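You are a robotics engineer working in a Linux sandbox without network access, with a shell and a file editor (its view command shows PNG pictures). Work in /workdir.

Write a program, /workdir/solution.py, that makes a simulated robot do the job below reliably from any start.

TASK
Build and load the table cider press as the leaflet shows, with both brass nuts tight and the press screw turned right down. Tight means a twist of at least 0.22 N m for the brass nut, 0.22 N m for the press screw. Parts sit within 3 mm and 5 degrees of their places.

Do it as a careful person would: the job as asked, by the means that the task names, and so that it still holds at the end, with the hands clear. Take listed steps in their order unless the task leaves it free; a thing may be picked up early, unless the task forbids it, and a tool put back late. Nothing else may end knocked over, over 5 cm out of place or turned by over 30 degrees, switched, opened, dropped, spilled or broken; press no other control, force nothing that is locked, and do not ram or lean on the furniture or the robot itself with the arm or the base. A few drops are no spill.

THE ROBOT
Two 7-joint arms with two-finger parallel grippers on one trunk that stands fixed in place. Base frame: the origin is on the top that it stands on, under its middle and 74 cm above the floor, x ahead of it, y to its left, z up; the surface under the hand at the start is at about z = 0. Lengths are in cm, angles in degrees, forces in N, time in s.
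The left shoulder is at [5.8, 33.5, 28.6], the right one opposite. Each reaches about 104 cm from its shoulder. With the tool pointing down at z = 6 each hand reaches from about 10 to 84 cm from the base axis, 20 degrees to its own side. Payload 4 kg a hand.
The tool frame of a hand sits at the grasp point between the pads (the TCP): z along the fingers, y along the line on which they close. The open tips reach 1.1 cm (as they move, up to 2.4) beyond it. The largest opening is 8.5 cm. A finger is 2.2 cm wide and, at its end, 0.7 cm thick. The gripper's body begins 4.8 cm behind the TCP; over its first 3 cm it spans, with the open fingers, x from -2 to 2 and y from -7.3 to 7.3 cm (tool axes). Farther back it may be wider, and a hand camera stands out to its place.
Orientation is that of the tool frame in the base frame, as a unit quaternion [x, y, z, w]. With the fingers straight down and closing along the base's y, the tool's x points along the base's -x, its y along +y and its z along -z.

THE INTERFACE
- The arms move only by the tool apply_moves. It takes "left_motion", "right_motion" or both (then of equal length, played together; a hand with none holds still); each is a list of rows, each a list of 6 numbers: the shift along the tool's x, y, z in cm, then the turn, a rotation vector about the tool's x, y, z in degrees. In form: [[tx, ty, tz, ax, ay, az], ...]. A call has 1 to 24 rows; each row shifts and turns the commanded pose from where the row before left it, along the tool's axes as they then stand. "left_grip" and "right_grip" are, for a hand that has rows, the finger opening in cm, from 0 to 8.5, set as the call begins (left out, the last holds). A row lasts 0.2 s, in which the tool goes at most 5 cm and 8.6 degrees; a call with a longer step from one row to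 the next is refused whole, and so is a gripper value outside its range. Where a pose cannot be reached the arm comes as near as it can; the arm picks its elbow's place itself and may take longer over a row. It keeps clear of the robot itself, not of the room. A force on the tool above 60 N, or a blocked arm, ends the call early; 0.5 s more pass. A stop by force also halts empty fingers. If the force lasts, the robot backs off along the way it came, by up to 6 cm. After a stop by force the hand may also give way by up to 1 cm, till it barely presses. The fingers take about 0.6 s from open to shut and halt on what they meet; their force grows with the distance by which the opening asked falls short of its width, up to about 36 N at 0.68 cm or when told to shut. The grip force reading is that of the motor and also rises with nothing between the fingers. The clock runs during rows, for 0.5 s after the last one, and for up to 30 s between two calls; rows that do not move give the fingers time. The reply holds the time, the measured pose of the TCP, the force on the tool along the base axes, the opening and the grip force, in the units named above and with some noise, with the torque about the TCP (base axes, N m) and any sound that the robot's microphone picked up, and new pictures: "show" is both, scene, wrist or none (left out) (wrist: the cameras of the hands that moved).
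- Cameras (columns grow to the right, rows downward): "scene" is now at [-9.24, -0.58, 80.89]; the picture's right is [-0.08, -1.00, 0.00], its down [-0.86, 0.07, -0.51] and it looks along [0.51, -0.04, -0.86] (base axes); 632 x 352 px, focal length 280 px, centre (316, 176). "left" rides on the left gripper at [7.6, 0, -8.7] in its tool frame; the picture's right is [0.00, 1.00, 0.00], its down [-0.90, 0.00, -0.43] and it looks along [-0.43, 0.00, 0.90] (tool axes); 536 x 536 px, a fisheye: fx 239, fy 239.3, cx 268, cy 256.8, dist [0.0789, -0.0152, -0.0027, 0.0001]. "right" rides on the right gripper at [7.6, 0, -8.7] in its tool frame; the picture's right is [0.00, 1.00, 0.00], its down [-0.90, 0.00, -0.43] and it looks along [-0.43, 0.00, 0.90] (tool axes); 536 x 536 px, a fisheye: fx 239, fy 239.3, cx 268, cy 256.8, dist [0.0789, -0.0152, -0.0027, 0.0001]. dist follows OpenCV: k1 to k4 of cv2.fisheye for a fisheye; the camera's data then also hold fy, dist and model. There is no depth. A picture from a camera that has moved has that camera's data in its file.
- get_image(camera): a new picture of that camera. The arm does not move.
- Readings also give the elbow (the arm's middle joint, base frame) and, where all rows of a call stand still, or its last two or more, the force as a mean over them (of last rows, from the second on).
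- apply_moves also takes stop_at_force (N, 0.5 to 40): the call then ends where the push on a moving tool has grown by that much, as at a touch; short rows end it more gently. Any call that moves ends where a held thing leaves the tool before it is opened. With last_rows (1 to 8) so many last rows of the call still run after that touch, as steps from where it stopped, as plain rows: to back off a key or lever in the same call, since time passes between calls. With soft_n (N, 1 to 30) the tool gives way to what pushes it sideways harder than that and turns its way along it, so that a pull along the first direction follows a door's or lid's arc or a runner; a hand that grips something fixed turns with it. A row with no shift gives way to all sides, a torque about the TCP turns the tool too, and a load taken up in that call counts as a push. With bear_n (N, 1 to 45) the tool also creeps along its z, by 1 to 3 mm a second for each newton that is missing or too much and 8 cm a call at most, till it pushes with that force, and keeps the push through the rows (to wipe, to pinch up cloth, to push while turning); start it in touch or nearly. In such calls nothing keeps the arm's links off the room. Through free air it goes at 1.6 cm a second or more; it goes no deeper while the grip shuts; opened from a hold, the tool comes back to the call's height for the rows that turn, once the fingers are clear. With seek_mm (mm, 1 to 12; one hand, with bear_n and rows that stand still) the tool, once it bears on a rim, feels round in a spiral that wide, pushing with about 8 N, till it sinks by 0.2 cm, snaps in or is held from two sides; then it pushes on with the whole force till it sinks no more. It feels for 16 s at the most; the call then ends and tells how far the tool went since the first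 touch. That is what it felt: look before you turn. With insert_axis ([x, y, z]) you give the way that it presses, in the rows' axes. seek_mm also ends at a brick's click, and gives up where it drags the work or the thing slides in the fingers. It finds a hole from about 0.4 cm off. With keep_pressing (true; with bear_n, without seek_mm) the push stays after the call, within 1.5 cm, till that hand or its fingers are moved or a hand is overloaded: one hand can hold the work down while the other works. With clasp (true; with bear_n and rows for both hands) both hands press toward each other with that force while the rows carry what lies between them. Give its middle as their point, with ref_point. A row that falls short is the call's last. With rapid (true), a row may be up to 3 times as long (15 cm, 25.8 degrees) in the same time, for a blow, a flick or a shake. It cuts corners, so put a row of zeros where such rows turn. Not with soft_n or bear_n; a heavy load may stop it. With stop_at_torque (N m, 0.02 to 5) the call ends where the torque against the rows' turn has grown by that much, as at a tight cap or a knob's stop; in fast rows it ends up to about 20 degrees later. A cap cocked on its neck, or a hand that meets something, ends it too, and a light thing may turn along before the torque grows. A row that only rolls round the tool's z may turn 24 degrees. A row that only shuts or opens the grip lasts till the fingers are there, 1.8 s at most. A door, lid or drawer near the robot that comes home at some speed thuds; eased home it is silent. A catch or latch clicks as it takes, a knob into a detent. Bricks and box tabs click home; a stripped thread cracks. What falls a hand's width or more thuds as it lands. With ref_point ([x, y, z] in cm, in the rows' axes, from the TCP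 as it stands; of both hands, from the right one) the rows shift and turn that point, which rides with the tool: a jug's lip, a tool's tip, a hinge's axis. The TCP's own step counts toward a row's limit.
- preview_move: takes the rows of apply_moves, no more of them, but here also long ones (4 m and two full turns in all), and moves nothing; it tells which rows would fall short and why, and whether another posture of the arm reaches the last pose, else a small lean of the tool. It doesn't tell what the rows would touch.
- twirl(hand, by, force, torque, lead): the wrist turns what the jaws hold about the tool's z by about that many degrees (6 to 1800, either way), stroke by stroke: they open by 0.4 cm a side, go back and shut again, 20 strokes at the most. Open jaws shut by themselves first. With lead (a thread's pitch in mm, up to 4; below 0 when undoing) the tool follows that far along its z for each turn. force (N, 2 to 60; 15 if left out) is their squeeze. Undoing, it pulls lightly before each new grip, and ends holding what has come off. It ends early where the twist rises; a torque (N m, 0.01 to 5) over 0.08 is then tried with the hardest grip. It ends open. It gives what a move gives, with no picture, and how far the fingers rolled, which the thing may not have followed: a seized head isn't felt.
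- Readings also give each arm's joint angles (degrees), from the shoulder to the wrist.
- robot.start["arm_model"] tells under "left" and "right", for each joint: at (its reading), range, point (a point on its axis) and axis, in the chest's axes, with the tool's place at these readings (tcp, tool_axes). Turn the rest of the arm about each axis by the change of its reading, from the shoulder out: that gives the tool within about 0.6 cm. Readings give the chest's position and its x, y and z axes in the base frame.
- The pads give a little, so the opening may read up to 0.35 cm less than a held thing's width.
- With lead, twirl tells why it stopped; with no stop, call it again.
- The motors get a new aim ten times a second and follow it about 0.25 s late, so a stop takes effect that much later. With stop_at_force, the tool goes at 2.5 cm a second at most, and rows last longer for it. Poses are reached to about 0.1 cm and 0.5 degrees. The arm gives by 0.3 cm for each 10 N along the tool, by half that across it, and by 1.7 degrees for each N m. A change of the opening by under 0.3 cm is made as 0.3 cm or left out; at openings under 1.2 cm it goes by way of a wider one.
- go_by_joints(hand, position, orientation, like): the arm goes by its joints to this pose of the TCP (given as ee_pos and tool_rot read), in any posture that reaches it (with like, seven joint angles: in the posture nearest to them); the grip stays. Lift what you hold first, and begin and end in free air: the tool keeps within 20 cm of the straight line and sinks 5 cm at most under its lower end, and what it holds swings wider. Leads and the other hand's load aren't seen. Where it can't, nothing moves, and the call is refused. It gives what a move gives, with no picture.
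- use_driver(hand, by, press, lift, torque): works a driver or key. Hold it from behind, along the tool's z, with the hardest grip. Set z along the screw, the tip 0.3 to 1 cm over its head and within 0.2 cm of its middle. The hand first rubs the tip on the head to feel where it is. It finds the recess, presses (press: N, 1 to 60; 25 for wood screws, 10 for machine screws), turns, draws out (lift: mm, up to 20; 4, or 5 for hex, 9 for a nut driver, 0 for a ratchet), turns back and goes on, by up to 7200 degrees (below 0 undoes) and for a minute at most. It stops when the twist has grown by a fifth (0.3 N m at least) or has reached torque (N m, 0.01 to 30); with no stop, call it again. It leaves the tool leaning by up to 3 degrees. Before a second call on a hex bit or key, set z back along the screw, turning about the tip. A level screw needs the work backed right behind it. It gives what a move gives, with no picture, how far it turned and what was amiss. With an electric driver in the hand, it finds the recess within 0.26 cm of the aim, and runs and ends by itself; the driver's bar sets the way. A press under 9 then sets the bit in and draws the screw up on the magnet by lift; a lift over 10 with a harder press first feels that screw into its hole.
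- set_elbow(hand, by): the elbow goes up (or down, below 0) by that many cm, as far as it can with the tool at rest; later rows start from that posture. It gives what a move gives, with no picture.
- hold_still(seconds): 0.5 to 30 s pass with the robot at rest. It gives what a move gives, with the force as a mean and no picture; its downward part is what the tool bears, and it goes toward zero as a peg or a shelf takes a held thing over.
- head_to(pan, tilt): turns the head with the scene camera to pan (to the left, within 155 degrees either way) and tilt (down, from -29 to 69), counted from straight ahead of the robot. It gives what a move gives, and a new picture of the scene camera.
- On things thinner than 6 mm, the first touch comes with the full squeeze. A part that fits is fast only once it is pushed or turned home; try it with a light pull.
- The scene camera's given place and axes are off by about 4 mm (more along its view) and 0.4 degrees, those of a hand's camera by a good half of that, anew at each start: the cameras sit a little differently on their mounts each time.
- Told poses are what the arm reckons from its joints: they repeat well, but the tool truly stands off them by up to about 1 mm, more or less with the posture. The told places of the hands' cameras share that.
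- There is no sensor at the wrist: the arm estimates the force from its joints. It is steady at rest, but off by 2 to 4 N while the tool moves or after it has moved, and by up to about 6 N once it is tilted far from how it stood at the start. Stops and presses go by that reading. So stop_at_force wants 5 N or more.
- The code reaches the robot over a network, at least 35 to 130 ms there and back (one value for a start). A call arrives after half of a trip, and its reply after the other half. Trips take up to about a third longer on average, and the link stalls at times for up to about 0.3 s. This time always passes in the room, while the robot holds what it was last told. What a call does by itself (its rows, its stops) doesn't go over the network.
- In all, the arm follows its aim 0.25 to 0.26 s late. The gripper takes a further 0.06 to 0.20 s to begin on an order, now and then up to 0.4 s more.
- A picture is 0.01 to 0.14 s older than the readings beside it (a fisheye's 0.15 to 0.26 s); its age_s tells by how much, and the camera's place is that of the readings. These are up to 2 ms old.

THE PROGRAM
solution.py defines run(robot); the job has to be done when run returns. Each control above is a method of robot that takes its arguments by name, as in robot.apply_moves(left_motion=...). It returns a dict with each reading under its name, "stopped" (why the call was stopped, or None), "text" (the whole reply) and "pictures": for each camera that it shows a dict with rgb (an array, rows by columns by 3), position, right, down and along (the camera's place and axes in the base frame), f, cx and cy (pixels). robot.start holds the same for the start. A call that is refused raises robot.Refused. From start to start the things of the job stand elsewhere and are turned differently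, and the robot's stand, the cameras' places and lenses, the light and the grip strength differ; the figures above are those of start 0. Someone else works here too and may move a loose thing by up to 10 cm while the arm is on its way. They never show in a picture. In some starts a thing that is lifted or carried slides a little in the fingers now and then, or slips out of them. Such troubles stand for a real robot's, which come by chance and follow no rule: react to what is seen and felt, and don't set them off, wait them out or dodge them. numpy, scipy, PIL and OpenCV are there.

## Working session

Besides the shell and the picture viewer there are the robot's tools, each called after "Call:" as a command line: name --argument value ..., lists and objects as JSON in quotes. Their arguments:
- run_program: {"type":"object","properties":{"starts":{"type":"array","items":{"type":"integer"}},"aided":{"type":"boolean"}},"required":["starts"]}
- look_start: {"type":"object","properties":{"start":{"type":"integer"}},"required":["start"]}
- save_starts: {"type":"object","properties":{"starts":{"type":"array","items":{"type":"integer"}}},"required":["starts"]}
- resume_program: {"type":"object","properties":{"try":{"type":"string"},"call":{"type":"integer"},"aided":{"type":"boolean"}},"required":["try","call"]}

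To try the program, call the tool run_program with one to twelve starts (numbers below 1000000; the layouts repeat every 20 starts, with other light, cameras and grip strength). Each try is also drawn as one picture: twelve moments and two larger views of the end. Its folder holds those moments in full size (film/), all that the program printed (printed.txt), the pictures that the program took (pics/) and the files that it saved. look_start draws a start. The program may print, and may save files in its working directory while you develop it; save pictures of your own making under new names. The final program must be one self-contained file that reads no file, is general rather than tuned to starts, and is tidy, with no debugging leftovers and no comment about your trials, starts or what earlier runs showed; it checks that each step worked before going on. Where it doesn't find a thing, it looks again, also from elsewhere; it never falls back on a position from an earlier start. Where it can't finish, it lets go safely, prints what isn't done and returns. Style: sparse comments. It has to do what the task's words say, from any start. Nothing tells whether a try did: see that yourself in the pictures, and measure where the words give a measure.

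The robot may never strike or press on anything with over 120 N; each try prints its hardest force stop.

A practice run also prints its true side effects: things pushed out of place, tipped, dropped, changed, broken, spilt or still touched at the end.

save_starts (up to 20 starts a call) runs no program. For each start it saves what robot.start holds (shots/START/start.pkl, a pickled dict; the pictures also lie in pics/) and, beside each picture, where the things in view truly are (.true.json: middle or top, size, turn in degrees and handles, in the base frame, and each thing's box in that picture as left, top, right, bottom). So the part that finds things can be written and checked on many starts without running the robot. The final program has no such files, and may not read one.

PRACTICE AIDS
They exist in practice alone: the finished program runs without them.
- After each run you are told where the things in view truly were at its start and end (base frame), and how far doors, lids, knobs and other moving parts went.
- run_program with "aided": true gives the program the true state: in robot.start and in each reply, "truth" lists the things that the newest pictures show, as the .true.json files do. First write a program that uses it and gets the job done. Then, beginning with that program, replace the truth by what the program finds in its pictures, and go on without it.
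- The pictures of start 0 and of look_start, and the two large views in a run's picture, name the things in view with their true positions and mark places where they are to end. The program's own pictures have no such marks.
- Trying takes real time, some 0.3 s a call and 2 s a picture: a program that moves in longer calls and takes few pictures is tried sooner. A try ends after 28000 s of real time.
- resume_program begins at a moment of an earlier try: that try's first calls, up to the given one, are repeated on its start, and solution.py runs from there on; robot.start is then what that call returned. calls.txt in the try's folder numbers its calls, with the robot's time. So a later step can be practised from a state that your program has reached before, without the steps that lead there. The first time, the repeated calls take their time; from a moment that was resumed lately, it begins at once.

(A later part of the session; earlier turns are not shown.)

Call:
run_program --starts '[20,21,22,23]' --aided true

```text
start 20: the program ran to its end; ended at 1534 s after 689 calls; force stops 0; side effects: none; picture: runs/013_start20/film.png
truly, at the start (base frame, cm): slotted foot ring middle [57.3, -27.6, 2.3], turned 135.0 degrees; press stave middle [20.4, 33.6, 6.2], turned -55.0 degrees; press stave middle [8.8, 23.4, 6.2], turned 12.0 degrees; press stave middle [23.3, 16.3, 6.2], turned -135.0 degrees; press stave middle [13.1, 19.7, 6.2], turned 0.0 degrees; press stave middle [18.7, 15.3, 6.2], turned -129.0 degrees; press stave middle [42.4, 23.5, 6.2], turned -75.0 degrees; press stave middle [28.7, 35.9, 6.2], turned 158.0 degrees; press stave middle [23.9, 22.1, 6.2], turned -118.0 degrees; press stave middle [20.7, 12.4, 6.2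], turned 124.0 degrees; press stave middle [12.4, 9.8, 6.2], turned -86.0 degrees; top hoop middle [82.3, -27.9, 2.2], turned -129.0 degrees; apple pulp bag middle [68.4, -13.3, 5.2], turned 135.0 degrees; pressing plate middle [68.0, -43.8, 3.2], turned 86.0 degrees; cross beam middle [54.8, 3.9, 2.2], turned 135.0 degrees; washer middle [25.1, 33.6, 2.2], turned 135.0 degrees
truly, at the end (base frame, cm): slotted foot ring middle [52.6, -8.4, 4.7], turned -162.0 degrees; press stave middle [52.6, -15.0, 8.6], turned -90.0 degrees; press stave middle [46.4, -10.5, 8.6], turned 18.0 degrees; press stave middle [46.3, -6.4, 8.6], turned 162.0 degrees; press stave middle [58.8, -6.4, 8.6], turned -162.0 degrees; press stave middle [56.4, -3.1, 8.6], turned -125.0 degrees; press stave middle [48.8, -3.1, 8.6], turned -54.0 degrees; press stave middle [56.5, -13.8, 8.6], turned 126.0 degrees; press stave middle [48.8, -13.7, 8.6], turned -126.0 degrees; press stave middle [58.9, -10.5, 8.6], turned 162.0 degrees; press stave middle [52.6, -2.0, 8.6], turned -90.0 degrees; top hoop middle [52.6, -8.7, 13.0], turned -85.0 degrees; apple pulp bag middle [52.7, -8.3, 8.1], turned 174.0 degrees; pressing plate middle [52.6, -8.5, 12.1], turned 160.0 degrees; cross beam middle [52.7, -8.3, 17.8], turned 162.0 degrees; washer middle [42.3, -5.0, 19.0], turned 121.0 degrees
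Trying again: the top hoop has shifted in the fingers
Trying again: the pulp bag slipped out
Trying again: the brass nut is not to be seen
Trying again: the brass nut is not to be seen
Trying again: the brass nut has not gone down
Trying again: the brass nut has not gone down
Trying again: the brass nut has not gone down
Trying again: the brass nut is not to be seen
Trying again: the brass nut is not to be seen
Trying again: the brass nut is not to be seen
Trying again: the brass nut is not to be seen
Stopping: the brass nut is not to be seen
Not done: brass nut not tight
Not done: press screw, 0 of 1 in place

start 21: the program ran to its end; ended at 599 s after 292 calls; force stops 0; side effects: none; picture: runs/013_start21/film.png
truly, at the start (base frame, cm): slotted foot ring middle [62.5, -27.3, 2.3], turned -46.0 degrees; press stave middle [43.8, 28.7, 6.2], turned 37.0 degrees; press stave middle [39.7, 40.5, 6.2], turned -54.0 degrees; press stave middle [26.7, 18.6, 6.2], turned -25.0 degrees; press stave middle [26.8, 27.0, 6.2], turned -135.0 degrees; press stave middle [32.7, 29.6, 6.2], turned 129.0 degrees; press stave middle [39.3, 18.9, 6.2], turned -58.0 degrees; press stave middle [48.1, 29.1, 6.2], turned -73.0 degrees; press stave middle [19.3, 29.2, 6.2], turned -110.0 degrees; press stave middle [21.7, 23.7, 6.2], turned -25.0 degrees; press stave middle [25.8, 24.8, 6.2], turned 44.0 degrees; top hoop middle [89.3, -17.4, 2.2], turned -134.0 degrees; apple pulp bag middle [76.9, -4.6, 5.2], turned 33.0 degrees; pressing plate middle [77.2, -36.0, 3.2], turned -26.0 degrees; cross beam middle [61.9, 11.0, 2.2], turned 135.0 degrees; washer middle [32.2, 40.7, 2.2], turned 135.0 degrees
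truly, at the end (base frame, cm): slotted foot ring middle [49.7, -1.1, 4.7], turned -16.0 degrees; press stave middle [43.4, 0.7, 8.6], turned -16.0 degrees; press stave middle [65.5, -2.7, 3.2], turned -135.0 degrees; press stave middle [53.8, -6.3, 8.6], turned -52.0 degrees; press stave middle [43.6, -3.4, 8.6], turned -160.0 degrees; press stave middle [46.1, -6.6, 8.6], turned 56.0 degrees; press stave middle [45.7, 4.1, 8.6], turned 128.0 degrees; press stave middle [50.0, -7.7, 8.6], turned -88.0 degrees; press stave middle [53.5, 4.4, 8.6], turned -124.0 degrees; press stave middle [49.5, 5.5, 8.6], turned -88.0 degrees; press stave middle [56.0, 1.2, 8.6], turned 20.0 degrees; top hoop middle [89.3, -17.4, 2.2], turned -134.0 degrees; apple pulp bag middle [76.9, -4.6, 5.2], turned 33.0 degrees; pressing plate middle [77.2, -36.0, 3.2], turned -26.0 degrees; cross beam middle [61.9, 11.0, 2.2], turned 135.0 degrees; washer middle [32.2, 40.7, 2.2], turned 135.0 degrees
Trying again: the stave does not go in
Trying again: no room to set the stave down
Trying again: no room to set the stave down
Trying again: no room to set the stave down
Trying again: no room to set the stave down
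Trying again: no room to set the stave down
Trying again: no room to set the stave down
Trying again: no room to set the stave down
Trying again: no room to set the stave down
Stopping: no room to set the stave down
Trying again: no room to set the stave down
Trying again: no room to set the stave down
Trying again: no room to set the stave down
Trying again: no room to set the stave down
Trying again: no room to set the stave down
Trying again: no room to set the stave down
Trying again: no room to set the stave down
Trying again: no room to set the stave down
Trying again: no room to set the stave down
Not done: stave, 9 of 10 in place
Not done: top hoop, 0 of 1 in place
Not done: pulp bag, 0 of 1 in place
Not done: pressing plate, 0 of 1 in place
Not done: beam, 0 of 1 in place
Not done: washer, 0 of 2 in place
Not done: brass nut, 0 of 2 in place
Not done: press screw, 0 of 1 in place

start 22: the program ran to its end; ended at 1819 s after 783 calls; force stops 0; side effects: none; picture: runs/013_start22/film.png
truly, at the start (base frame, cm): slotted foot ring middle [57.3, -27.6, 2.3], turned 135.0 degrees; press stave middle [33.0, 31.9, 6.2], turned 139.0 degrees; press stave middle [38.3, 9.7, 6.2], turned 60.0 degrees; press stave middle [11.6, 21.2, 6.2], turned 25.0 degrees; press stave middle [14.5, 22.3, 6.2], turned -133.0 degrees; press stave middle [19.5, 12.0, 6.2], turned -130.0 degrees; press stave middle [23.1, 9.6, 6.2], turned -67.0 degrees; press stave middle [32.5, 18.2, 6.2], turned 45.0 degrees; press stave middle [16.7, 27.6, 6.2], turned -67.0 degrees; press stave middle [13.4, 13.5, 6.2], turned -135.0 degrees; press stave middle [23.8, 25.5, 6.2], turned -110.0 degrees; top hoop middle [85.2, -25.7, 2.1], turned -180.0 degrees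; apple pulp bag middle [68.4, -13.3, 5.2], turned 135.0 degrees; pressing plate middle [71.2, -45.2, 3.2], turned 0.0 degrees; cross beam middle [54.8, 3.9, 2.2], turned 135.0 degrees; washer middle [25.1, 33.6, 2.2], turned 135.0 degrees
truly, at the end (base frame, cm): slotted foot ring middle [49.5, -8.4, 4.7], turned 150.0 degrees; press stave middle [48.2, -14.8, 8.6], turned 78.0 degrees; press stave middle [43.0, -9.1, 8.6], turned 6.0 degrees; press stave middle [44.6, -12.8, 8.6], turned -138.0 degrees; press stave middle [43.9, -5.1, 8.6], turned 150.0 degrees; press stave middle [46.8, -2.4, 8.6], turned 114.0 degrees; press stave middle [52.2, -14.4, 8.6], turned -66.0 degrees; press stave middle [54.4, -4.1, 8.6], turned 42.0 degrees; press stave middle [50.9, -2.0, 8.6], turned -103.0 degrees; press stave middle [55.2, -11.7, 8.6], turned 150.0 degrees; press stave middle [56.0, -7.7, 8.6], turned -174.0 degrees; top hoop middle [49.3, -8.5, 13.0], turned 158.0 degrees; apple pulp bag middle [49.3, -8.4, 8.1], turned 113.0 degrees; pressing plate middle [49.5, -8.4, 12.1], turned 26.0 degrees; cross beam middle [49.4, -8.5, 17.8], turned 114.0 degrees; washer middle [53.9, -18.4, 19.0], turned 55.0 degrees
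Trying again: the top hoop is not in its place
Trying again: the brass nut is not to be seen
Trying again: the brass nut is not to be seen
Trying again: the brass nut is not to be seen
Trying again: the brass nut is not to be seen
Trying again: the brass nut is not to be seen
Trying again: the brass nut is not to be seen
Trying again: the brass nut is not to be seen
Trying again: the brass nut has not gone down
Trying again: the brass nut has not gone down
Stopping: the brass nut has not gone down
Not done: brass nut not tight
Not done: press screw, 0 of 1 in place

start 23: the program ran to its end; ended at 665 s after 325 calls; force stops 0; side effects: none; picture: runs/013_start23/film.png
truly, at the start (base frame, cm): slotted foot ring middle [57.3, -27.6, 2.3], turned 135.0 degrees; press stave middle [10.4, 8.8, 6.2], turned -40.0 degrees; press stave middle [29.4, 34.7, 6.2], turned 35.0 degrees; press stave middle [13.9, 18.8, 6.2], turned 147.0 degrees; press stave middle [17.2, 17.5, 6.2], turned 100.0 degrees; press stave middle [19.4, 24.8, 6.2], turned 124.0 degrees; press stave middle [33.0, 21.2, 6.2], turned -41.0 degrees; press stave middle [46.8, 19.4, 6.2], turned 11.0 degrees; press stave middle [22.2, 21.7, 6.2], turned -44.0 degrees; press stave middle [9.9, 13.0, 6.2], turned -127.0 degrees; press stave middle [11.8, 21.7, 6.2], turned -55.0 degrees; top hoop middle [79.2, -26.1, 2.2], turned 135.0 degrees; apple pulp bag middle [68.5, -13.3, 5.2], turned 135.0 degrees; pressing plate middle [71.2, -43.4, 3.2], turned 57.0 degrees; cross beam middle [54.8, 3.9, 2.2], turned 135.0 degrees; washer middle [25.1, 33.6, 2.2], turned 135.0 degrees
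truly, at the end (base frame, cm): slotted foot ring middle [42.7, -8.1, 4.7], turned 166.0 degrees; press stave middle [39.2, -13.7, 8.6], turned -122.0 degrees; press stave middle [36.3, -6.5, 8.6], turned -14.0 degrees; press stave middle [48.9, -5.6, 8.6], turned -158.0 degrees; press stave middle [46.3, -2.5, 8.6], turned 58.0 degrees; press stave middle [42.3, -1.6, 8.6], turned 94.0 degrees; press stave middle [46.9, -13.2, 8.6], turned -50.0 degrees; press stave middle [36.6, -10.6, 8.6], turned 22.0 degrees; press stave middle [38.5, -3.0, 8.6], turned 130.0 degrees; press stave middle [49.1, -9.8, 8.6], turned 166.0 degrees; press stave middle [11.8, 21.7, 6.2], turned -55.0 degrees; top hoop middle [79.2, -26.1, 2.2], turned 135.0 degrees; apple pulp bag middle [68.5, -13.3, 5.2], turned 135.0 degrees; pressing plate middle [71.2, -43.4, 3.2], turned 57.0 degrees; cross beam middle [54.8, 3.9, 2.2], turned 135.0 degrees; washer middle [25.1, 33.6, 2.2], turned 135.0 degrees
Trying again: the stave does not go in
Trying again: the stave is not where it was
Trying again: no free way for the hand
Trying again: no free way for the hand
Trying again: no free way for the hand
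Trying again: no free way for the hand
Trying again: no free way for the hand
Trying again: no free way for the hand
Trying again: no free way for the hand
Trying again: no free way for the hand
Stopping: no free way for the hand
Not done: stave, 9 of 10 in place
Not done: top hoop, 0 of 1 in place
Not done: pulp bag, 0 of 1 in place
Not done: pressing plate, 0 of 1 in place
Not done: beam, 0 of 1 in place
Not done: washer, 0 of 2 in place
Not done: brass nut, 0 of 2 in place
Not done: press screw, 0 of 1 in place
```

```bash
cd /workdir && cut -c1-260 runs/013_start20/log.txt | head -150
```

```text
[4 12]    call set_elbow {'by': 20} [44.43 -7.31 29.99] F [2.5, -0.1, 0.3] T [-0.04, 0.48, -0.06] o 8.51 j7 164.6  ['right hand out of reach, approached as far as the arm can: row 1']
[14 39]    call set_elbow {'by': 20} [44.69 -7.79 29.62] F [0.1, 1.3, -1.5] T [0.08, -0.04, -0.21] o 8.51 j7 117.6  ['left hand out of reach, approached as far as the arm can: row 1']
[19 51]    call set_elbow {'by': 20} [ 42.12 -10.1   30.01] F [-1.8, 1.7, 0.8] T [-0.01, -0.29, -0.06] o 8.51 j7 -118.3  ['left hand out of reach, approached as far as the arm can: row 1']
[28 67]    call set_elbow {'by': 20} [ 5.74 15.55 29.39] F [-1.7, 1.1, -0.8] T [0.09, -0.13, 0.08] o 8.51 j7 -77.1  ['left hand out of reach, approached as far as the arm can: row 1']
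[42 90] SURVEY [array([ 0.07,  0.08, -0.56, -0.24,  0.03,  0.01]), array([-0.14,  0.28, -0.83, -0.03, -0.09, -0.03])] missing ['screw holder'] 
      base [42.9 -8.2 11.2] 0.70  
      mat [46.4 -4.7  0.6] 1.00  
      foot ring [ 57.2 -27.6   2.3] 0.72  
      top hoop [ 82.2 -27.9   2.2] 0.81  
      pulp bag [ 68.4 -13.4   5.2] 0.67  
      pressing plate [ 67.9 -43.8   3.1] 0.69  
      beam [54.7  3.8  2.2] 0.71  
      rack [17.5  9.4  2.2] 0.56  
      rack [23.9 15.8  2.2] 0.58  
      stave [24.  22.   6.2] 0.74  
      stave [13.2 19.7  6.2] 0.70  
      stave [23.4 16.2  6.2] 0.60  
      stave [12.5  9.8  6.2] 0.70  
      stave [ 9.  23.3  6.2] 0.61  
      stave [18.8 15.2  6.2] 0.51  
      stave [20.8 12.3  6.2] 0.64  
      stave [28.8 35.8  6.2] 0.69  
      stave [42.5 23.5  6.2] 0.57  
      stave [20.6 33.5  6.2] 0.61  
      brass nut [31.  14.4  2. ] 0.74  
      brass nut [27.9 24.3  2. ] 0.72  
      washer [21.  29.3  2.2] 0.56  
      washer [25.2 33.5  2.2] 0.50  
      press screw [39.4 15.9  5.8] 0.47 
[42 90] BRING foot ring
[42 90]  plan right 1.65 [ 57.19 -27.63   2.27] w 2.39 tilt 0.0 0.0 to [42.92 -8.17  4.67] 
[44 107]  confirm [-0.08 -0.03 -0.  ] [(' ring', 0.89)] err [-0.19 -0.06 -0.03] lean 0.0/0
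[44 107]  plan right 1.61 [ 57.11 -27.66   2.27] w 2.39 tilt 0.0 0.0 to [42.92 -8.17  4.67] 
[46 111]  confirm [0.02 0.   0.  ] [(' ring', 0.86)] err [-0.17 -0.05 -0.03] lean 0.0/0
[50 117]  picked 2.39
[52 124]  sight hold [ 0.02 -0.27 -0.42] [-0.05  0.04 -0.  ] seat [-0.19 -0.07  0.  ] [(' ring', 0.92), ('base', 0.62)] err [ 0.01 -0.09 -0.03] lean 0.3/0
[55 127]  sight hold [-0.07  0.14 -0.01] [ 0.01 -0.02  0.  ] seat [-0.02  0.01  0.  ] [(' ring', 0.9), ('base', 0.63)] err [-0.02 -0.09  0.02] lean 0.5/1
[58 132]  release at [-0.1   0.07  0.57] F [1.8, 1.1, -4.2]
[61 136]  seated [-0.07  0.05  0.  ] [(' ring', 0.85)] err [-0.05 -0.08 -0.03] lean 0.0/0
[61 136] BRING stave
[61 136]  plan right 0.75 [20.84 12.3   6.2 ] w 3 tilt 0.0 0.0 to [ 47.36 -12.88   8.6 ] 
[63 141]  confirm [-0.1  -0.01  0.  ] [('stave', 0.94), ('stave', 0.81), ('stave', 0.87), ('stave', 0.66), ('stave', 0.8), ('stave', 0.82)] err [ 0.04 -0.1  -0.  ] lean 0.0/0
[63 141]  plan right 0.72 [20.74 12.3   6.2 ] w 3 tilt 0.0 0.0 to [ 47.36 -12.88   8.6 ] 
[65 144]  confirm [-0. -0. -0.] [('stave', 0.89), ('stave', 0.82), ('stave', 0.9), ('stave', 0.66), ('stave', 0.79), ('stave', 0.71)] err [ 0.03 -0.11 -0.  ] lean 0.0/0
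[69 151]  picked 2.99
[71 156]  sight hold [-0.37 -0.34  0.04] [0.   0.06 0.01] seat [ 0.01  0.03 -0.  ] [('stave', 0.4), ('stave', 0.38), ('stave', 0.39), (' ring', 0.61)] err [-0.04 -0.04  0.05] lean 0.4/1
[74 162]  sight hold [-0.29  0.66  0.06] [0.13 0.05 0.  ] seat [-0.    0.01  0.  ] [('stave', 0.56), (' ring', 0.72)] err [-0.07 -0.04  0.07] lean 0.8/1
[77 166]  release at [-0.05  0.05  0.01] F [1.0, 1.1, 3.4]
[80 170]  seated [-0.09 -0.02  0.  ] [('stave', 0.78)] err [-0.02 -0.07  0.  ] lean 0.2/0
[80 170] BRING stave
[80 170]  plan right 0.82 [23.34 16.18  6.2 ] w 3 tilt 0.0 0.0 to [37.94 -3.46  8.6 ] 
[82 175]  confirm [ 0.02 -0.01 -0.  ] [('stave', 0.93), ('stave', 0.71), ('stave', 0.84), ('stave', 0.82), ('stave', 0.76)] err [ 0.06 -0.13 -0.  ] lean 0.0/0
[82 175]  plan right 0.44 [23.36 16.17  6.2 ] w 3 tilt 0.0 0.0 to [37.94 -3.46  8.6 ] 
[84 178]    call set_elbow {'by': 20} [23.4  16.17 16.63] F [3.3, -0.6, 0.1] T [-0.07, 0.52, 0.01] o 4.76 j7 -12.7  ['right hand out of reach, approached as far as the arm can: row 1']
[85 179]  confirm [-0.01 -0.    0.  ] [('stave', 0.77), ('stave', 0.74), ('stave', 0.75), ('stave', 0.8), ('stave', 0.76)] err [ 0.06 -0.13 -0.  ] lean 0.0/0
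[89 186]  picked 2.99
[91 193]    call set_elbow {'by': 20} [37.95 -3.53 25.49] F [2.5, 0.4, -1.0] T [-0.07, 0.52, 0.03] o 2.99 j7 -71.0  ['right hand out of reach, approached as far as the arm can: row 1']
[92 194]  sight hold [0.42 0.03 0.03] [ 0.02 -0.06 -0.  ] seat [ 0.04 -0.04 -0.  ] [('stave', 0.73), (' ring', 0.76)] err [-0.05 -0.11  0.01] lean 0.6/1
[95 200]  sight hold [0.16 0.05 0.07] [-0.04 -0.04 -0.  ] seat [-0.01  0.04  0.  ] [('stave', 0.77), (' ring', 0.64)] err [-0.08 -0.01  0.03] lean 0.3/0
[98 205]    call apply_moves {'stop_at_force': 6.5} [38.11 -3.51 14.07] F [1.3, 1.6, 1.6] T [-0.34, 0.24, 0.03] o 2.99 j7 -65.0 stopped in row 11 (right hand): the force on the tool changed by as mu []
[98 205]  release at [ 0.05 -0.03  0.01] F [1.3, 1.6, 1.6]
[101 208]  seated [-0.02 -0.11  0.  ] [('stave', 0.64)] err [-0.06 -0.06  0.  ] lean 0.1/0
[101 208] BRING stave
[101 208]  plan right 4.1 [23.91 21.95  6.2 ] w 0.92 tilt 0.0 0.0 to [ 36.71 -11.17   8.6 ] 
[103 213]  confirm [ 0.05  0.03 -0.  ] [('stave', 0.79), ('stave', 0.83), ('stave', 0.85), ('stave', 0.75)] err [ 0.05 -0.12 -0.  ] lean 0.0/0
[103 213]  plan right 4.03 [23.95 21.98  6.2 ] w 0.92 tilt 0.0 0.0 to [ 36.71 -11.17   8.6 ] 
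[105 216]    call set_elbow {'by': 20} [23.99 21.98 16.69] F [0.8, 0.5, -0.1] T [-0.21, 0.08, -0.13] o 2.76 j7 -86.8  ['right hand out of reach, approached as far as the arm can: row 1']
[106 216]  confirm [-0.01 -0.01  0.  ] [('stave', 0.81), ('stave', 0.83), ('stave', 0.86), ('stave', 0.75)] err [ 0.04 -0.13 -0.  ] lean 0.0/0
[110 223]  picked 0.87
[112 228]  sight hold [ 0.01 -0.1   0.05] [0.03 0.   0.  ] seat [-0.06 -0.01 -0.  ] [('stave', 0.75), (' ring', 0.76)] err [-0.08 -0.07 -0.04] lean 0.1/0
[115 234]  sight hold [-0.26  0.12  0.08] [ 0.01  0.05 -0.  ] seat [0.02 0.01 0.  ] [('stave', 0.83), (' ring', 0.79)] err [-0.07 -0.15 -0.04] lean 0.1/0
[118 237]    call apply_moves {'stop_at_force': 6.5} [ 36.72 -11.15  16.12] F [1.1, 0.6, -0.7] T [-0.09, 0.34, 0.0] o 0.87 j7 -78.2 stopped in row 5 (right hand): the force on the tool changed by as muc []
[119 240]  release at [ 0.03  0.08 -0.01] F [1.3, 0.3, 4.9]
[122 244]  seated [0.05 0.05 0.  ] [('stave', 0.81)] err [-0.07 -0.12  0.  ] lean 0.3/0
[122 244] BRING stave
[122 244]  plan right 4.46 [18.69 15.17  6.2 ] w 0.92 tilt 0.0 0.0 to [48.54 -5.16  8.6 ] 
[124 248]  confirm [-0.01  0.02 -0.  ] [('stave', 0.86), ('stave', 0.78), ('stave', 0.9), ('stave', 0.55)] err [-0.02 -0.12 -0.  ] lean 0.0/0
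[124 248]  plan right 4.4 [18.68 15.18  6.2 ] w 0.92 tilt 0.0 0.0 to [48.54 -5.16  8.6 ] 
[126 251]  confirm [ 0.01 -0.01 -0.  ] [('stave', 0.83), ('stave', 0.71), ('stave', 0.88), ('stave', 0.54)] err [-0.01 -0.12 -0.  ] lean 0.0/0
[130 257]  picked 0.87
[132 262]    call set_elbow {'by': 20} [48.6  -5.18 25.62] F [2.2, 1.4, -0.6] T [-0.33, 0.3, 0.01] o 0.87 j7 -83.1  ['right hand out of reach, approached as far as the arm can: row 1']
[133 263]  sight hold [ 0.03 -0.39  0.14] [-0.09  0.01 -0.  ] seat [ 0.01  0.01 -0.  ] [('stave', 0.77), (' ring', 0.79)] err [-0.08 -0.07 -0.06] lean 0.4/1
[136 269]  sight hold [ 0.42  0.23 -0.13] [ 0.06 -0.08 -0.  ] seat [ 0.03 -0.03  0.  ] [('stave', 0.82), (' ring', 0.83)] err [-0.02 -0.08 -0.07] lean 0.6/0
[139 273]  release at [-0.02  0.03 -0.04] F [3.1, 1.8, 0.7]
[142 277]  seated [-0.06 -0.01  0.  ] [('stave', 0.95)] err [-0.08 -0.09  0.  ] lean 0.2/0
[142 277] BRING stave
[142 277]  plan right 4.62 [42.48 23.48  6.2 ] w 0.92 tilt 0.0 0.0 to [41.64 -1.58  8.6 ] 
[144 282]  confirm [-0.11 -0.04 -0.  ] [('stave', 0.79), ('screw', 0.81)] err [-0.02 -0.06 -0.  ] lean 0.0/0
[144 282]  plan right 4.48 [42.38 23.44  6.2 ] w 0.92 tilt 0.0 0.0 to [41.64 -1.58  8.6 ] 
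[146 285]  confirm [-0.01  0.01  0.  ] [('stave', 0.81), ('screw', 0.61)] err [-0.04 -0.05 -0.  ] lean 0.0/0
[150 291]  picked 0.87
[152 296]  sight hold [ 0.01 -0.09 -0.03] [-0.01 -0.    0.  ] seat [-0.01 -0.04  0.  ] [('stave', 0.62), (' ring', 0.8)] err [-0.06 -0.04  0.03] lean 0.0/0
[155 301]  sight hold [ 0.07  1.38 -0.03] [ 0.06 -0.01 -0.01] seat [0.03 0.   0.  ] [('stave', 0.6), (' ring', 0.87)] err [-0.14 -0.1   0.01] lean 1.4/0
[158 306]    call apply_moves {'stop_at_force': 6.5} [41.84 -1.64 14.14] F [1.8, 0.9, 0.7] T [-0.11, 0.32, 0.09] o 0.87 j7 -26.8 stopped in row 11 (right hand): the force on the tool changed by as mu []
[158 306]  release at [ 0.02 -0.03  0.06] F [1.8, 0.9, 0.7]
[161 310]  seated [-0.   -0.02  0.  ] [('stave', 0.75)] err [-0.04 -0.04  0.  ] lean 0.1/0
[161 310] BRING stave
[161 310]  plan right 4.87 [20.48 33.53  6.2 ] w 0.92 tilt 0.0 0.0 to [ 39.59 -14.1    8.6 ] 
[163 314]  confirm [ 0.01 -0.   -0.  ] [('stave', 0.73), ('stave', 0.47)] err [ 0.08 -0.08 -0.  ] lean 0.0/0
[163 314]  plan right 4.82 [20.48 33.52  6.2 ] w 0.92 tilt 0.0 0.0 to [ 39.59 -14.1    8.6 ] 
[165 316]  confirm [ 0.   -0.01 -0.  ] [('stave', 0.74), ('stave', 0.61)] err [ 0.09 -0.09 -0.  ] lean 0.0/0
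[169 323]  picked 0.87
[172 330]  sight hold [0.08 0.69 0.  ] [ 0.19 -0.01  0.  ] seat [-0.04  0.01 -0.  ] [('stave', 0.68), (' ring', 0.76)] err [ 0.09 -0.13  0.51] lean 0.4/0
[175 336]  sight hold [ 0.   -0.96 -0.34] [-0.13  0.03  0.45] seat [-0.01  0.02  0.  ] [('stave', 0.35), ('stave', 0.83), ('stave', 0.82), (' ring', 0.82)] err [-0.05 -0.11  0.08] lean 1.0/1
[177 340]    call apply_moves {'stop_at_force': 6.5} [ 39.53 -14.07  14.63] F [1.9, 0.4, -0.5] T [-0.18, 0.23, 0.13] o 0.87 j7 -46.4 stopped in row 11 (right hand): the force on the tool changed by as mu []
[177 340]  release at [ 0.03 -0.03  0.07] F [1.9, 0.4, -0.5]
[180 344]  seated [0.05 0.01 0.  ] [('stave', 0.76)] err [ 0.   -0.07  0.  ] lean 0.2/0
[180 344] BRING stave
[180 344]  plan right 5.02 [12.37  9.72  6.2 ] w 0.92 tilt 12.0 12.0 to [45.65 -2.26  8.6 ] 
[182 348]  confirm [0.04 0.01 0.  ] [('stave', 0.81), ('stave', 0.72)] err [ 0.01 -0.07 -0.  ] lean 0.0/0
[182 348]  plan right 5.0 [12.41  9.73  6.2 ] w 0.92 tilt 12.0 12.0 to [45.65 -2.26  8.6 ] 
[184 350]  confirm [0.   0.01 0.  ] [('stave', 0.82), ('stave', 0.72)] err [ 0.02 -0.06 -0.  ] lean 0.0/0
[188 356]  picked 0.87
[190 362]  sight hold [ 0.04 -0.05 -0.  ] [-0.01 -0.01  0.  ] seat [ 0.09 -0.02 -0.  ] [('stave', 0.64), (' ring', 0.79)] err [ 0.   -0.09  0.04] lean 0.4/0
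[193 368]  sight hold [ 0.05  0.19 -0.12] [-0.01 -0.02 -0.01] seat [-0.01  0.    0.  ] [('stave', 0.7), (' ring', 0.74)] err [ 0.01 -0.06 -0.02] lean 0.2/0
[196 373]  release at [-0.04  0.01  0.02] F [1.6, 1.2, 2.3]
[199 376]  seated [-0.02 -0.    0.  ] [('stave', 0.8)] err [ 0.01 -0.08  0.  ] lean 0.2/0
[199 376] BRING stave
[199 376]  plan left 6.36 [28.76 35.84  6.2 ] w 0.92 tilt 0.0 0.0 to [ 43.67 -14.76   8.6 ] 
[202 383]  confirm [ 0.19 -0.05 -0.  ] [('stave', 0.56)] err [ 0.25 -0.11 -0.  ] lean 0.0/0
[202 383]  plan left 5.18 [28.95 35.79  6.2 ] w 0.92 tilt 0.0 0.0 to [ 43.67 -14.76   8.6 ] 
[204 386]  confirm [-0.07  0.04 -0.  ] [('stave', 0.74)] err [ 0.19 -0.07 -0.  ] lean 0.0/0
[208 392]  picked 0.87
[210 399]  sight hold [0.5  0.96 0.17] [ 0.23 -0.06 -0.  ] seat [ 0.15  0.06 -0.  ] [('stave', 0.39), ('stave', 0.25), ('stave', 0.35), (' ring', 0.74)] err [0.11 0.03 0.03] lean 1.2/1
[213 405]  sight hold [-0.67 -0.36  0.2 ] [-0.03  0.12  0.  ] seat [-0.01 -0.03 -0.  ] [('stave', 0.49), (' ring', 0.72)] err [0.16 0.02 0.02] lean 0.9/1
[216 409]  release at [0.02 0.02 0.25] F [0.9, 1.7, -0.8]
[219 413]  seated [-0.16 -0.01 -0.  ] [('stave', 0.63)] err [ 0.04 -0.13 -0.  ] lean 1.2/0
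[219 413] BRING stave
[219 413]  plan left 6.69 [13.12 19.64  6.2 ] w 0.92 tilt 24.0 24.0 to [49.39 -9.25  8.6 ] 
[221 418]  confirm [ 0.07 -0.02  0.  ] [('stave', 0.83), ('stave', 0.48)] err [ 0.09 -0.08 -0.  ] lean 0.0/0
[221 418]  plan left 6.47 [13.19 19.62  6.2 ] w 0.92 tilt 24.0 24.0 to [49.39 -9.25  8.6 ] 
[223 420]  confirm [0. 0. 0.] [('stave', 0.83), ('stave', 0.48)] err [ 0.09 -0.08  0.  ] lean 0.0/0
[227 426]  picked 0.92
[230 435]  sight hold [0.06 1.7  0.68] [0.02 0.09 0.52] seat [ 0.03 -0.   -0.  ] [('stave', 0.42), ('stave', 0.81), ('stave', 0.78), (' ring', 0.78)] err [ 0.07 -0.24 -0.06] lean 1.9/0
[233 441]  sight hold [-0.21 -0.42  0.03] [-0.05  0.03  0.03] seat [-0.   -0.02 -0.  ] [('stave', 0.69), (' ring', 0.67)] err [ 0.07 -0.27 -0.13] lean 0.3/2
[236 444]    call apply_moves {'stop_at_force': 6.5} [49.55 -8.28 16.44] F [-1.7, 1.3, -0.8] T [-0.02, -0.07, 0.02] o 0.87 j7 -98.3 stopped in row 5 (left hand): the force on the tool changed by as much []
[237 447]  release at [ 0.02 -0.05 -0.06] F [-2.1, 1.2, 2.9]
[240 451]  seated [ 0.02  0.06 -0.  ] [('stave', 0.86)] err [ 0.14 -0.03 -0.  ] lean 0.5/0
[240 451] BRING stave
[240 451]  plan left 7.82 [ 8.98 23.26  6.2 ] w 0.92 tilt 24.0 24.0 to [36.3  -7.03  8.6 ] 
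[242 457]  confirm [0. 0. 0.] [('stave', 0.69)] err [ 0.19 -0.14 -0.  ] lean 0.0/0
[242 457]  plan left 7.52 [ 8.99 23.26  6.2 ] w 0.92 tilt 24.0 24.0 to [36.3  -7.03  8.6 ] 
[244 459]  confirm [-0.02  0.02  0.  ] [('stave', 0.75)] err [ 0.17 -0.12 -0.  ] lean 0.0/0
[248 466]  picked 0.92
[250 472]    call set_elbow {'by': 20} [36.24 -7.61 25.49] F [-1.1, 4.4, -2.7] T [-0.2, -0.06, 0.01] o 0.92 j7 30.7  ['left hand out of reach, approached as far as the arm can: row 1']
[251 473]  sight hold [-0.23 -0.02 -0.34] [-0.07 -0.02  0.  ] seat [ 0.01 -0.02 -0.  ] [('stave', 0.37), ('stave', 0.34), ('stave', 0.34), (' ring', 0.56)] err [ 0.1  -0.08  0.08] lean 0.1/0
[254 478]  sight hold [-0.11 -0.88 -0.11] [-0.1  -0.    0.06] seat [-0.01 -0.03  0.  ] [('stave', 0.4), ('stave', 0.29), ('stave', 0.35), (' ring', 0.61)] err [0.11 0.01 0.02] lean 0.5/0
[257 483]  release at [-0.   -0.05  0.05] F [-1.7, 3.6, 1.6]
[260 487]  seated [-0.03 -0.12 -0.  ] [('stave', 0.88)] err [ 0.17 -0.   -0.  ] lean 0.8/0
[260 487] BRING top hoop
```

View /workdir/runs/013_start20/film.png

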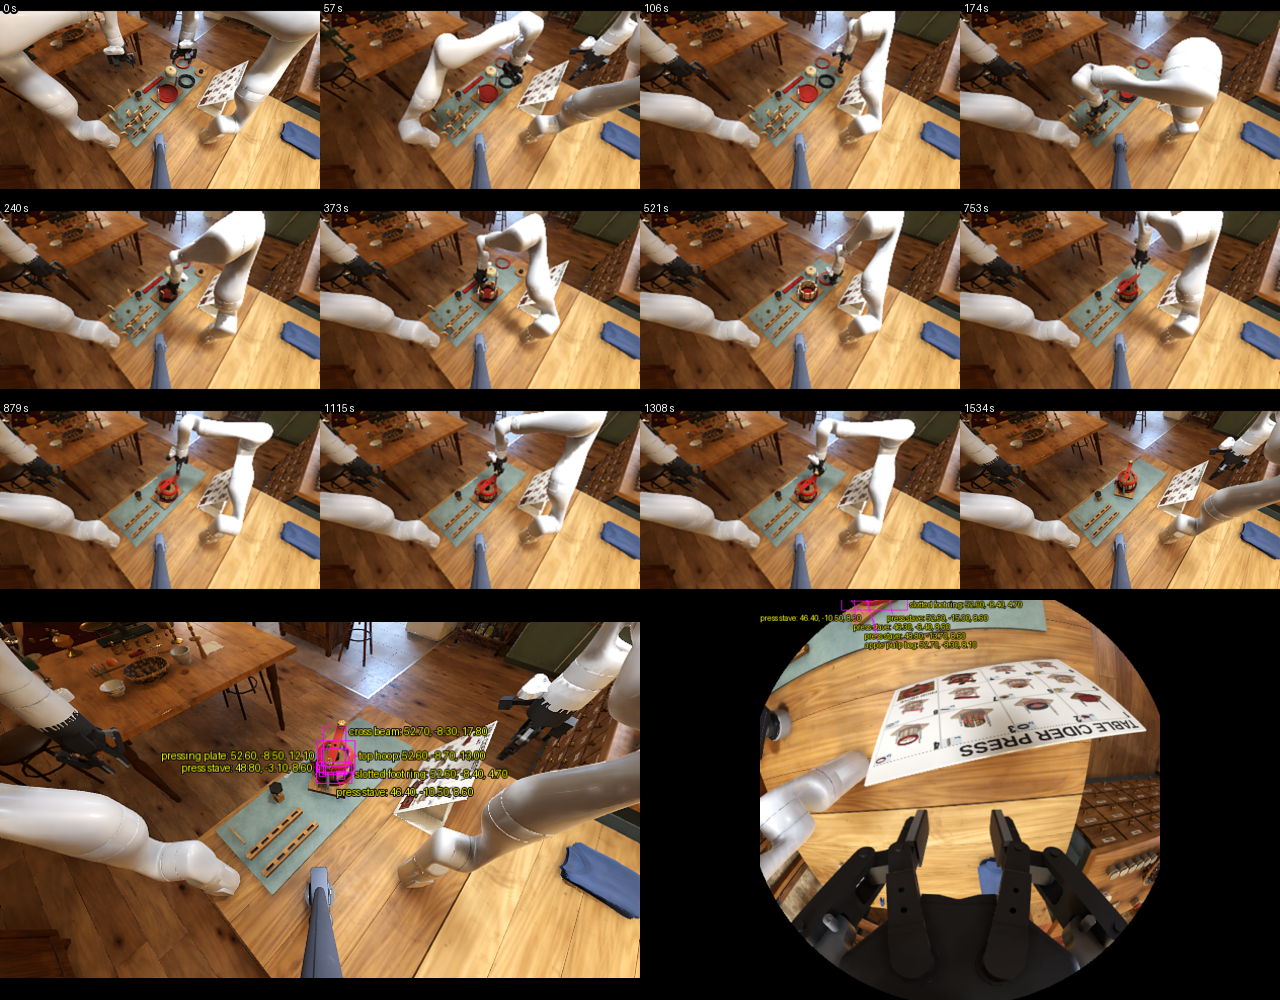

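```bash
cd /workdir && sed -n '150,260p' runs/013_start20/log.txt | grep -v -e set_elbow -e ' plan ' -e ' picked' | cut -c1-330
```

```text
[260 487] BRING top hoop
[263 499]  confirm [ 0.01 -0.02  0.  ] [(' hoop', 0.84)] err [-0.07 -0.02 -0.01] lean 0.0/0
[265 503]  confirm [ 0.01 -0.01  0.  ] [(' hoop', 0.84)] err [-0.07 -0.03 -0.01] lean 0.0/0
[271 516]  sight hold [-0.22 -0.33 -0.1 ] [ 0.04  0.04 -0.02] seat [-0.22 -0.12 -0.  ] [(' hoop', 0.65), (' ring', 0.68)] err [-0.06 -0.01  0.05] lean 0.7/1
[271 516] PRINT Trying again: the top hoop has shifted in the fingers [(' hoop', 0.65), (' ring', 0.68)]
[273 522]  sight hold [ 0.   -0.14  0.09] [-0.05  0.03  0.  ] seat [0. 0. 0.] [(' hoop', 0.69)] err [-0.07 -0.01  0.08] lean 0.4/0
[276 526]  sight hold [-0.1  -0.22 -0.05] [ 0.01 -0.   -0.01] seat [0. 0. 0.] [(' hoop', 0.72)] err [-0.03 -0.08  0.09] lean 0.1/0
[279 528]  release at [ 0.08 -0.05  0.12] F [1.5, 1.3, 2.3]
[282 533]  seated [ 0.04 -0.1   0.  ] [(' hoop', 0.81)] err [-0.11 -0.04 -0.01] lean 0.0/0
[282 533] BRING top hoop
[284 539]  confirm [ 0.01 -0.02 -0.  ] [(' hoop', 0.96)] err [-0.1  -0.06 -0.01] lean 0.0/0
[286 544]  confirm [-0.   -0.01  0.  ] [(' hoop', 0.91)] err [-0.1  -0.07 -0.01] lean 0.0/0
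[292 556]  sight hold [ 0.62 -0.16 -0.15] [-0.07 -0.04 -0.08] seat [ 0.03 -0.01  0.  ] [(' hoop', 0.67), (' ring', 0.74)] err [ 0.01 -0.1  -0.01] lean 0.7/0
[295 560]  sight hold [-0.13 -0.27 -0.  ] [-0.01 -0.    0.01] seat [-0.03  0.    0.  ] [(' hoop', 0.66), (' ring', 0.66)] err [-0.07 -0.14 -0.  ] lean 0.4/1
[298 564]  release at [ 0.06 -0.03 -0.15] F [1.5, 1.1, -2.9]
[301 567]  seated [0.04 0.07 0.  ] [(' hoop', 0.62)] err [ 0.09 -0.01  0.29] lean 0.0/0
[301 567] BRING pulp bag
[303 570]  confirm [-0.02 -0.04  0.  ] [('p bag', 0.85)] err [-0.02 -0.09 -0.05] lean 0.0/0
[305 573]  confirm [-0.01  0.01  0.  ] [('p bag', 0.71)] err [-0.03 -0.08 -0.05] lean 0.0/0
[310 582]    call apply_moves {} [ 68.36 -13.4   25.6 ] F [3.0, 0.6, 0.8] T [0.0, 0.54, -0.1] o 0.0 j7 75.9 stopped in row 6 (right hand): the held thing left the tool; the comma ['heard: thud']
[310 582] PRINT Trying again: the pulp bag slipped out [('p bag', 0.71)]
[318 593] REVIEW (array([ 68.36, -13.33]), 22) missing ['screw holder'] pressing plate [ 67.9 -43.8   3.1] 0.69 ; beam [54.7  3.8  2.2] 0.71 ; brass nut [31.  14.4  2. ] 0.74 ; brass nut [27.9 24.3  2. ] 0.72 ; washer [21.  29.3  2.2] 0.56 ; washer [25.2 33.5  2.2] 0.50 ; press screw [39.2 15.7  5.8] 0.47 ; pulp bag [ 68.5 -13.3
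[318 593] BRING pulp bag
[320 596]  confirm [ 0.04 -0.01 -0.  ] [('p bag', 0.8)] err [-0.07 -0.06 -0.05] lean 0.0/0
[322 599]  confirm [ 0.02  0.01 -0.  ] [('p bag', 0.67)] err [-0.05 -0.04 -0.05] lean 0.0/0
[328 611]  sight hold [-0.11 -0.12 -0.  ] [ 0.    0.01 -0.  ] seat [0.03 0.02 0.  ] [('p bag', 0.46), ('p bag', 0.45), ('p bag', 0.46), ('base', 0.62)] err [ 0.04 -0.04 -0.03] lean 0.4/0
[331 614]  sight hold [ 0.01 -0.11 -0.  ] [-0.02 -0.   -0.  ] seat [-0.01  0.01 -0.  ] [('p bag', 0.44), ('p bag', 0.41), ('p bag', 0.43), ('base', 0.6)] err [ 0.01 -0.09 -0.  ] lean 0.1/0
[335 626]    call apply_moves {'stop_at_force': 6.5} [42.74 -8.21 13.01] F [0.6, 0.6, -2.8] T [0.01, -0.17, 0.17] o 2.21 j7 36.5 stopped in row 19 (right hand): the force on the tool changed by as mu []
[335 626]  release at [ 0.02  0.03 -0.  ] F [0.6, 0.6, -2.8]
[338 630]  seated [0.01 0.01 0.  ] [('p bag', 0.64)] err [-0.06 -0.09 -0.  ] lean 0.0/0
[338 630] BRING pressing plate
[340 635]  confirm [-0.04  0.01  0.  ] [('plate', 0.77)] err [-0.14  0.   -0.05] lean 0.0/0
[342 638]  confirm [ 0.01 -0.    0.  ] [('plate', 0.69)] err [-0.13  0.   -0.05] lean 0.0/0
[349 652]  sight hold [ 0.28 -0.34  0.  ] [ 0.09 -0.01 -0.  ] seat [-0.02 -0.07 -0.  ] [('plate', 0.57), (' hoop', 0.66)] err [-0.02  0.   -0.02] lean 0.3/1
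[352 656]  sight hold [0.32 0.16 0.  ] [-0.01 -0.02 -0.01] seat [ 0. -0. -0.] [('plate', 0.6), (' hoop', 0.56)] err [-0.09 -0.04  0.01] lean 0.2/0
[355 662]  release at [-0.08  0.01 -0.  ] F [3.6, 1.4, -1.9]
[358 666]  seated [-0.07  0.01  0.  ] [('plate', 0.74)] err [-0.08 -0.05  0.  ] lean 0.0/0
[358 666] BRING beam
[360 669]  confirm [ 0.1  -0.08  0.  ] [('beam', 0.89)] err [-0.01 -0.14  0.  ] lean 0.0/0
[362 672]  confirm [-0.01  0.02  0.  ] [('beam', 0.76)] err [-0.02 -0.12  0.  ] lean 0.0/0
[368 682]  sight hold [0.25 0.57 0.27] [-0.11  0.04 -0.04] seat [-0.02 -0.01  0.  ] [('beam', 0.68), ('base', None)] err [ 0.05 -0.11  0.09] lean 0.9/0
[371 686]  sight hold [-0.03  0.12 -0.02] [ 0.02 -0.01 -0.02] seat [-0.01  0.01  0.  ] [('beam', 0.66), ('base', None)] err [ 0.08 -0.15  0.02] lean 0.1/1
[374 692]  release at [0.08 0.02 0.09] F [1.3, 0.3, -1.2]
[377 696]  seated [0.04 0.05 0.  ] [('beam', 0.66)] err [-0.05 -0.05 -0.  ] lean 0.0/0
[377 696] BRING washer
[379 704]  confirm [-0.07  0.   -0.  ] [('asher', 0.79)] err [-4.2  -4.29  0.  ] lean 0.0/0
[381 708]  confirm [-0.   -0.06  0.  ] [('asher', 0.7)] err [-4.21 -4.34  0.  ] lean 0.0/0
[387 720]  sight hold [-0.02 -3.78  0.  ] [-0.11 -0.01 -0.01] seat [-0.02 -0.1   0.  ] [('asher', 0.54), ('base', 0.54)] err [  9.79 -34.1   22.72] lean 3.8/0
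[390 723]  sight hold [ 0.01 -1.41  0.  ] [-0.01 -0.   -0.01] seat [ 0.02  0.   -0.  ] [('asher', 0.52), ('base', 0.58)] err [  9.81 -34.03  20.32] lean 1.3/0
[393 727]  release at [0.03 0.   0.69] F [1.5, 0.8, -1.5]
[396 731]  seated [ 0.05 -0.02  0.  ] [('asher', 0.83)] err [  9.87 -34.14  16.8 ] lean 0.0/0
[396 731] BRING washer
[398 735]  confirm [-0.04 -0.04 -0.  ] [('asher', 0.73)] err [ 0.07 -0.11 -0.  ] lean 0.0/0
[400 739]  confirm [-0.02 -0.01  0.  ] [('asher', 0.74)] err [ 0.04 -0.12  0.  ] lean 0.0/0
[407 753]  sight hold [-0.02 -3.43 -0.  ] [-0.09 -0.01 -0.  ] seat [ 0.01  0.06 -0.  ] [('asher', 0.51), ('base', 0.62)] err [-0.15 -0.03  0.  ] lean 3.4/1
[410 757]  sight hold [ 0.05 -1.2   0.  ] [ 0.03 -0.   -0.  ] seat [ 0.  0. -0.] [('asher', 0.52), ('base', 0.63)] err [-0.09 -0.09 -0.  ] lean 1.3/3
[413 760]    call apply_moves {'stop_at_force': 6.5} [ 50.38 -15.97  23.48] F [2.9, 1.2, -0.4] T [-0.17, 0.52, -0.02] o 2.53 j7 -7.9 stopped in row 4 (right hand): the force on the tool changed by as muc []
[414 762]  release at [-0.   -0.05  0.83] F [1.3, 0.6, 0.0]
[417 766]  seated [-0.12  0.    0.  ] [('asher', 0.73)] err [-0.13 -0.   -0.  ] lean 0.0/0
[417 766] BRING brass nut
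[419 771]  confirm [-0.08 -0.07 -0.  ] [('s nut', 0.87)] 
[421 774]  confirm [-0.03 -0.01  0.  ] [('s nut', 0.77)] 
[427 786]  sight hold [ 0.58 -7.91  0.8 ] [-0.36  0.01  0.05] seat [-0.04 -0.08  0.  ] [('s nut', 0.35), ('s nut', 0.49), ('s nut', 0.53), ('base', 0.53)] 
[430 790]  sight hold [ 0.31  1.14 -0.04] [0.02 0.01 0.01] seat [-0.07 -0.13  0.  ] [('s nut', 0.62), ('base', 0.54)] 
[433 793]    call apply_moves {'stop_at_force': 6.5} [34.89 -0.52 24.  ] F [2.5, -0.4, 0.6] T [0.06, 0.42, 0.04] o 2.92 j7 -13.8 stopped in row 4 (right hand): the force on the tool changed by as muc []
[434 794]    call apply_moves {'stop_at_force': 6.5} [34.89 -0.52 24.  ] F [3.2, -0.5, -0.5] T [0.03, 0.43, 0.0] o 2.92 j7 -13.9 stopped in row 3 (right hand): the force on the tool changed by as muc []
[436 796]  sight hold [ 0.15  0.91 -0.02] [0.01 0.02 0.01] seat [-0.05 -0.02 -0.  ] [('s nut', 0.59), ('base', 0.62)] 
[439 799]    call apply_moves {'stop_at_force': 6.5} [34.86 -0.47 24.02] F [2.1, 2.1, -0.2] T [-0.19, 0.39, 0.0] o 2.92 j7 -13.1 stopped in row 4 (right hand): the force on the tool changed by as muc []
[440 800]    call apply_moves {'stop_at_force': 6.5} [34.85 -0.51 24.02] F [2.4, 0.1, 1.0] T [0.15, 0.62, -0.01] o 2.92 j7 -13.6 stopped in row 4 (right hand): the force on the tool changed by as muc []
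[441 807]    call apply_moves {'bear_n': 8, 'seek_mm': 5} [34.68 -0.6  22.61] F [3.0, 0.7, 2.1] T [0.03, 0.38, 0.13] o 2.92 j7 -13.8 stopped in row 4 (right hand): it sank and bears again, or is held fro ['the right tool went since the first touch: [-0.17, -0.1, -1.39]']
[442 807]  release at [-0.16 -0.11  0.  ] F [2.6, 0.2, 3.6]
[445 811]  seated [-0.02  0.1   0.  ] [('s nut', 0.72)] 
[445 811] BRING brass nut
[447 817]  confirm [-0.07 -0.04 -0.  ] [('s nut', 0.9), ('screw', 0.59)] 
[449 820]  confirm [0.01 0.01 0.  ] [('s nut', 0.71), ('screw', 0.46)] 
[455 832]  sight hold [-0.03 -1.96 -0.  ] [-0.16  0.   -0.01] seat [-0.04  0.07 -0.  ] [('s nut', 0.49), ('base', None)] 
[458 835]  sight hold [ 0.04 -0.27  0.01] [-0.08  0.01 -0.  ] seat [ 0.04  0.   -0.  ] [('s nut', 0.48), ('base', None)] 
[461 839]    call apply_moves {'stop_at_force': 6.5} [ 50.49 -16.04  22.51] F [5.5, 1.2, -0.4] T [-0.34, 0.47, 0.09] o 2.92 j7 114.5 stopped in row 8 (right hand): the force on the tool changed by as muc []
[461 839]  release at [ 0.11 -0.13 -0.05] F [5.5, 1.2, -0.4]
[464 843]  seated [ 0.06 -0.08  0.  ] [('s nut', 0.64)] 
```

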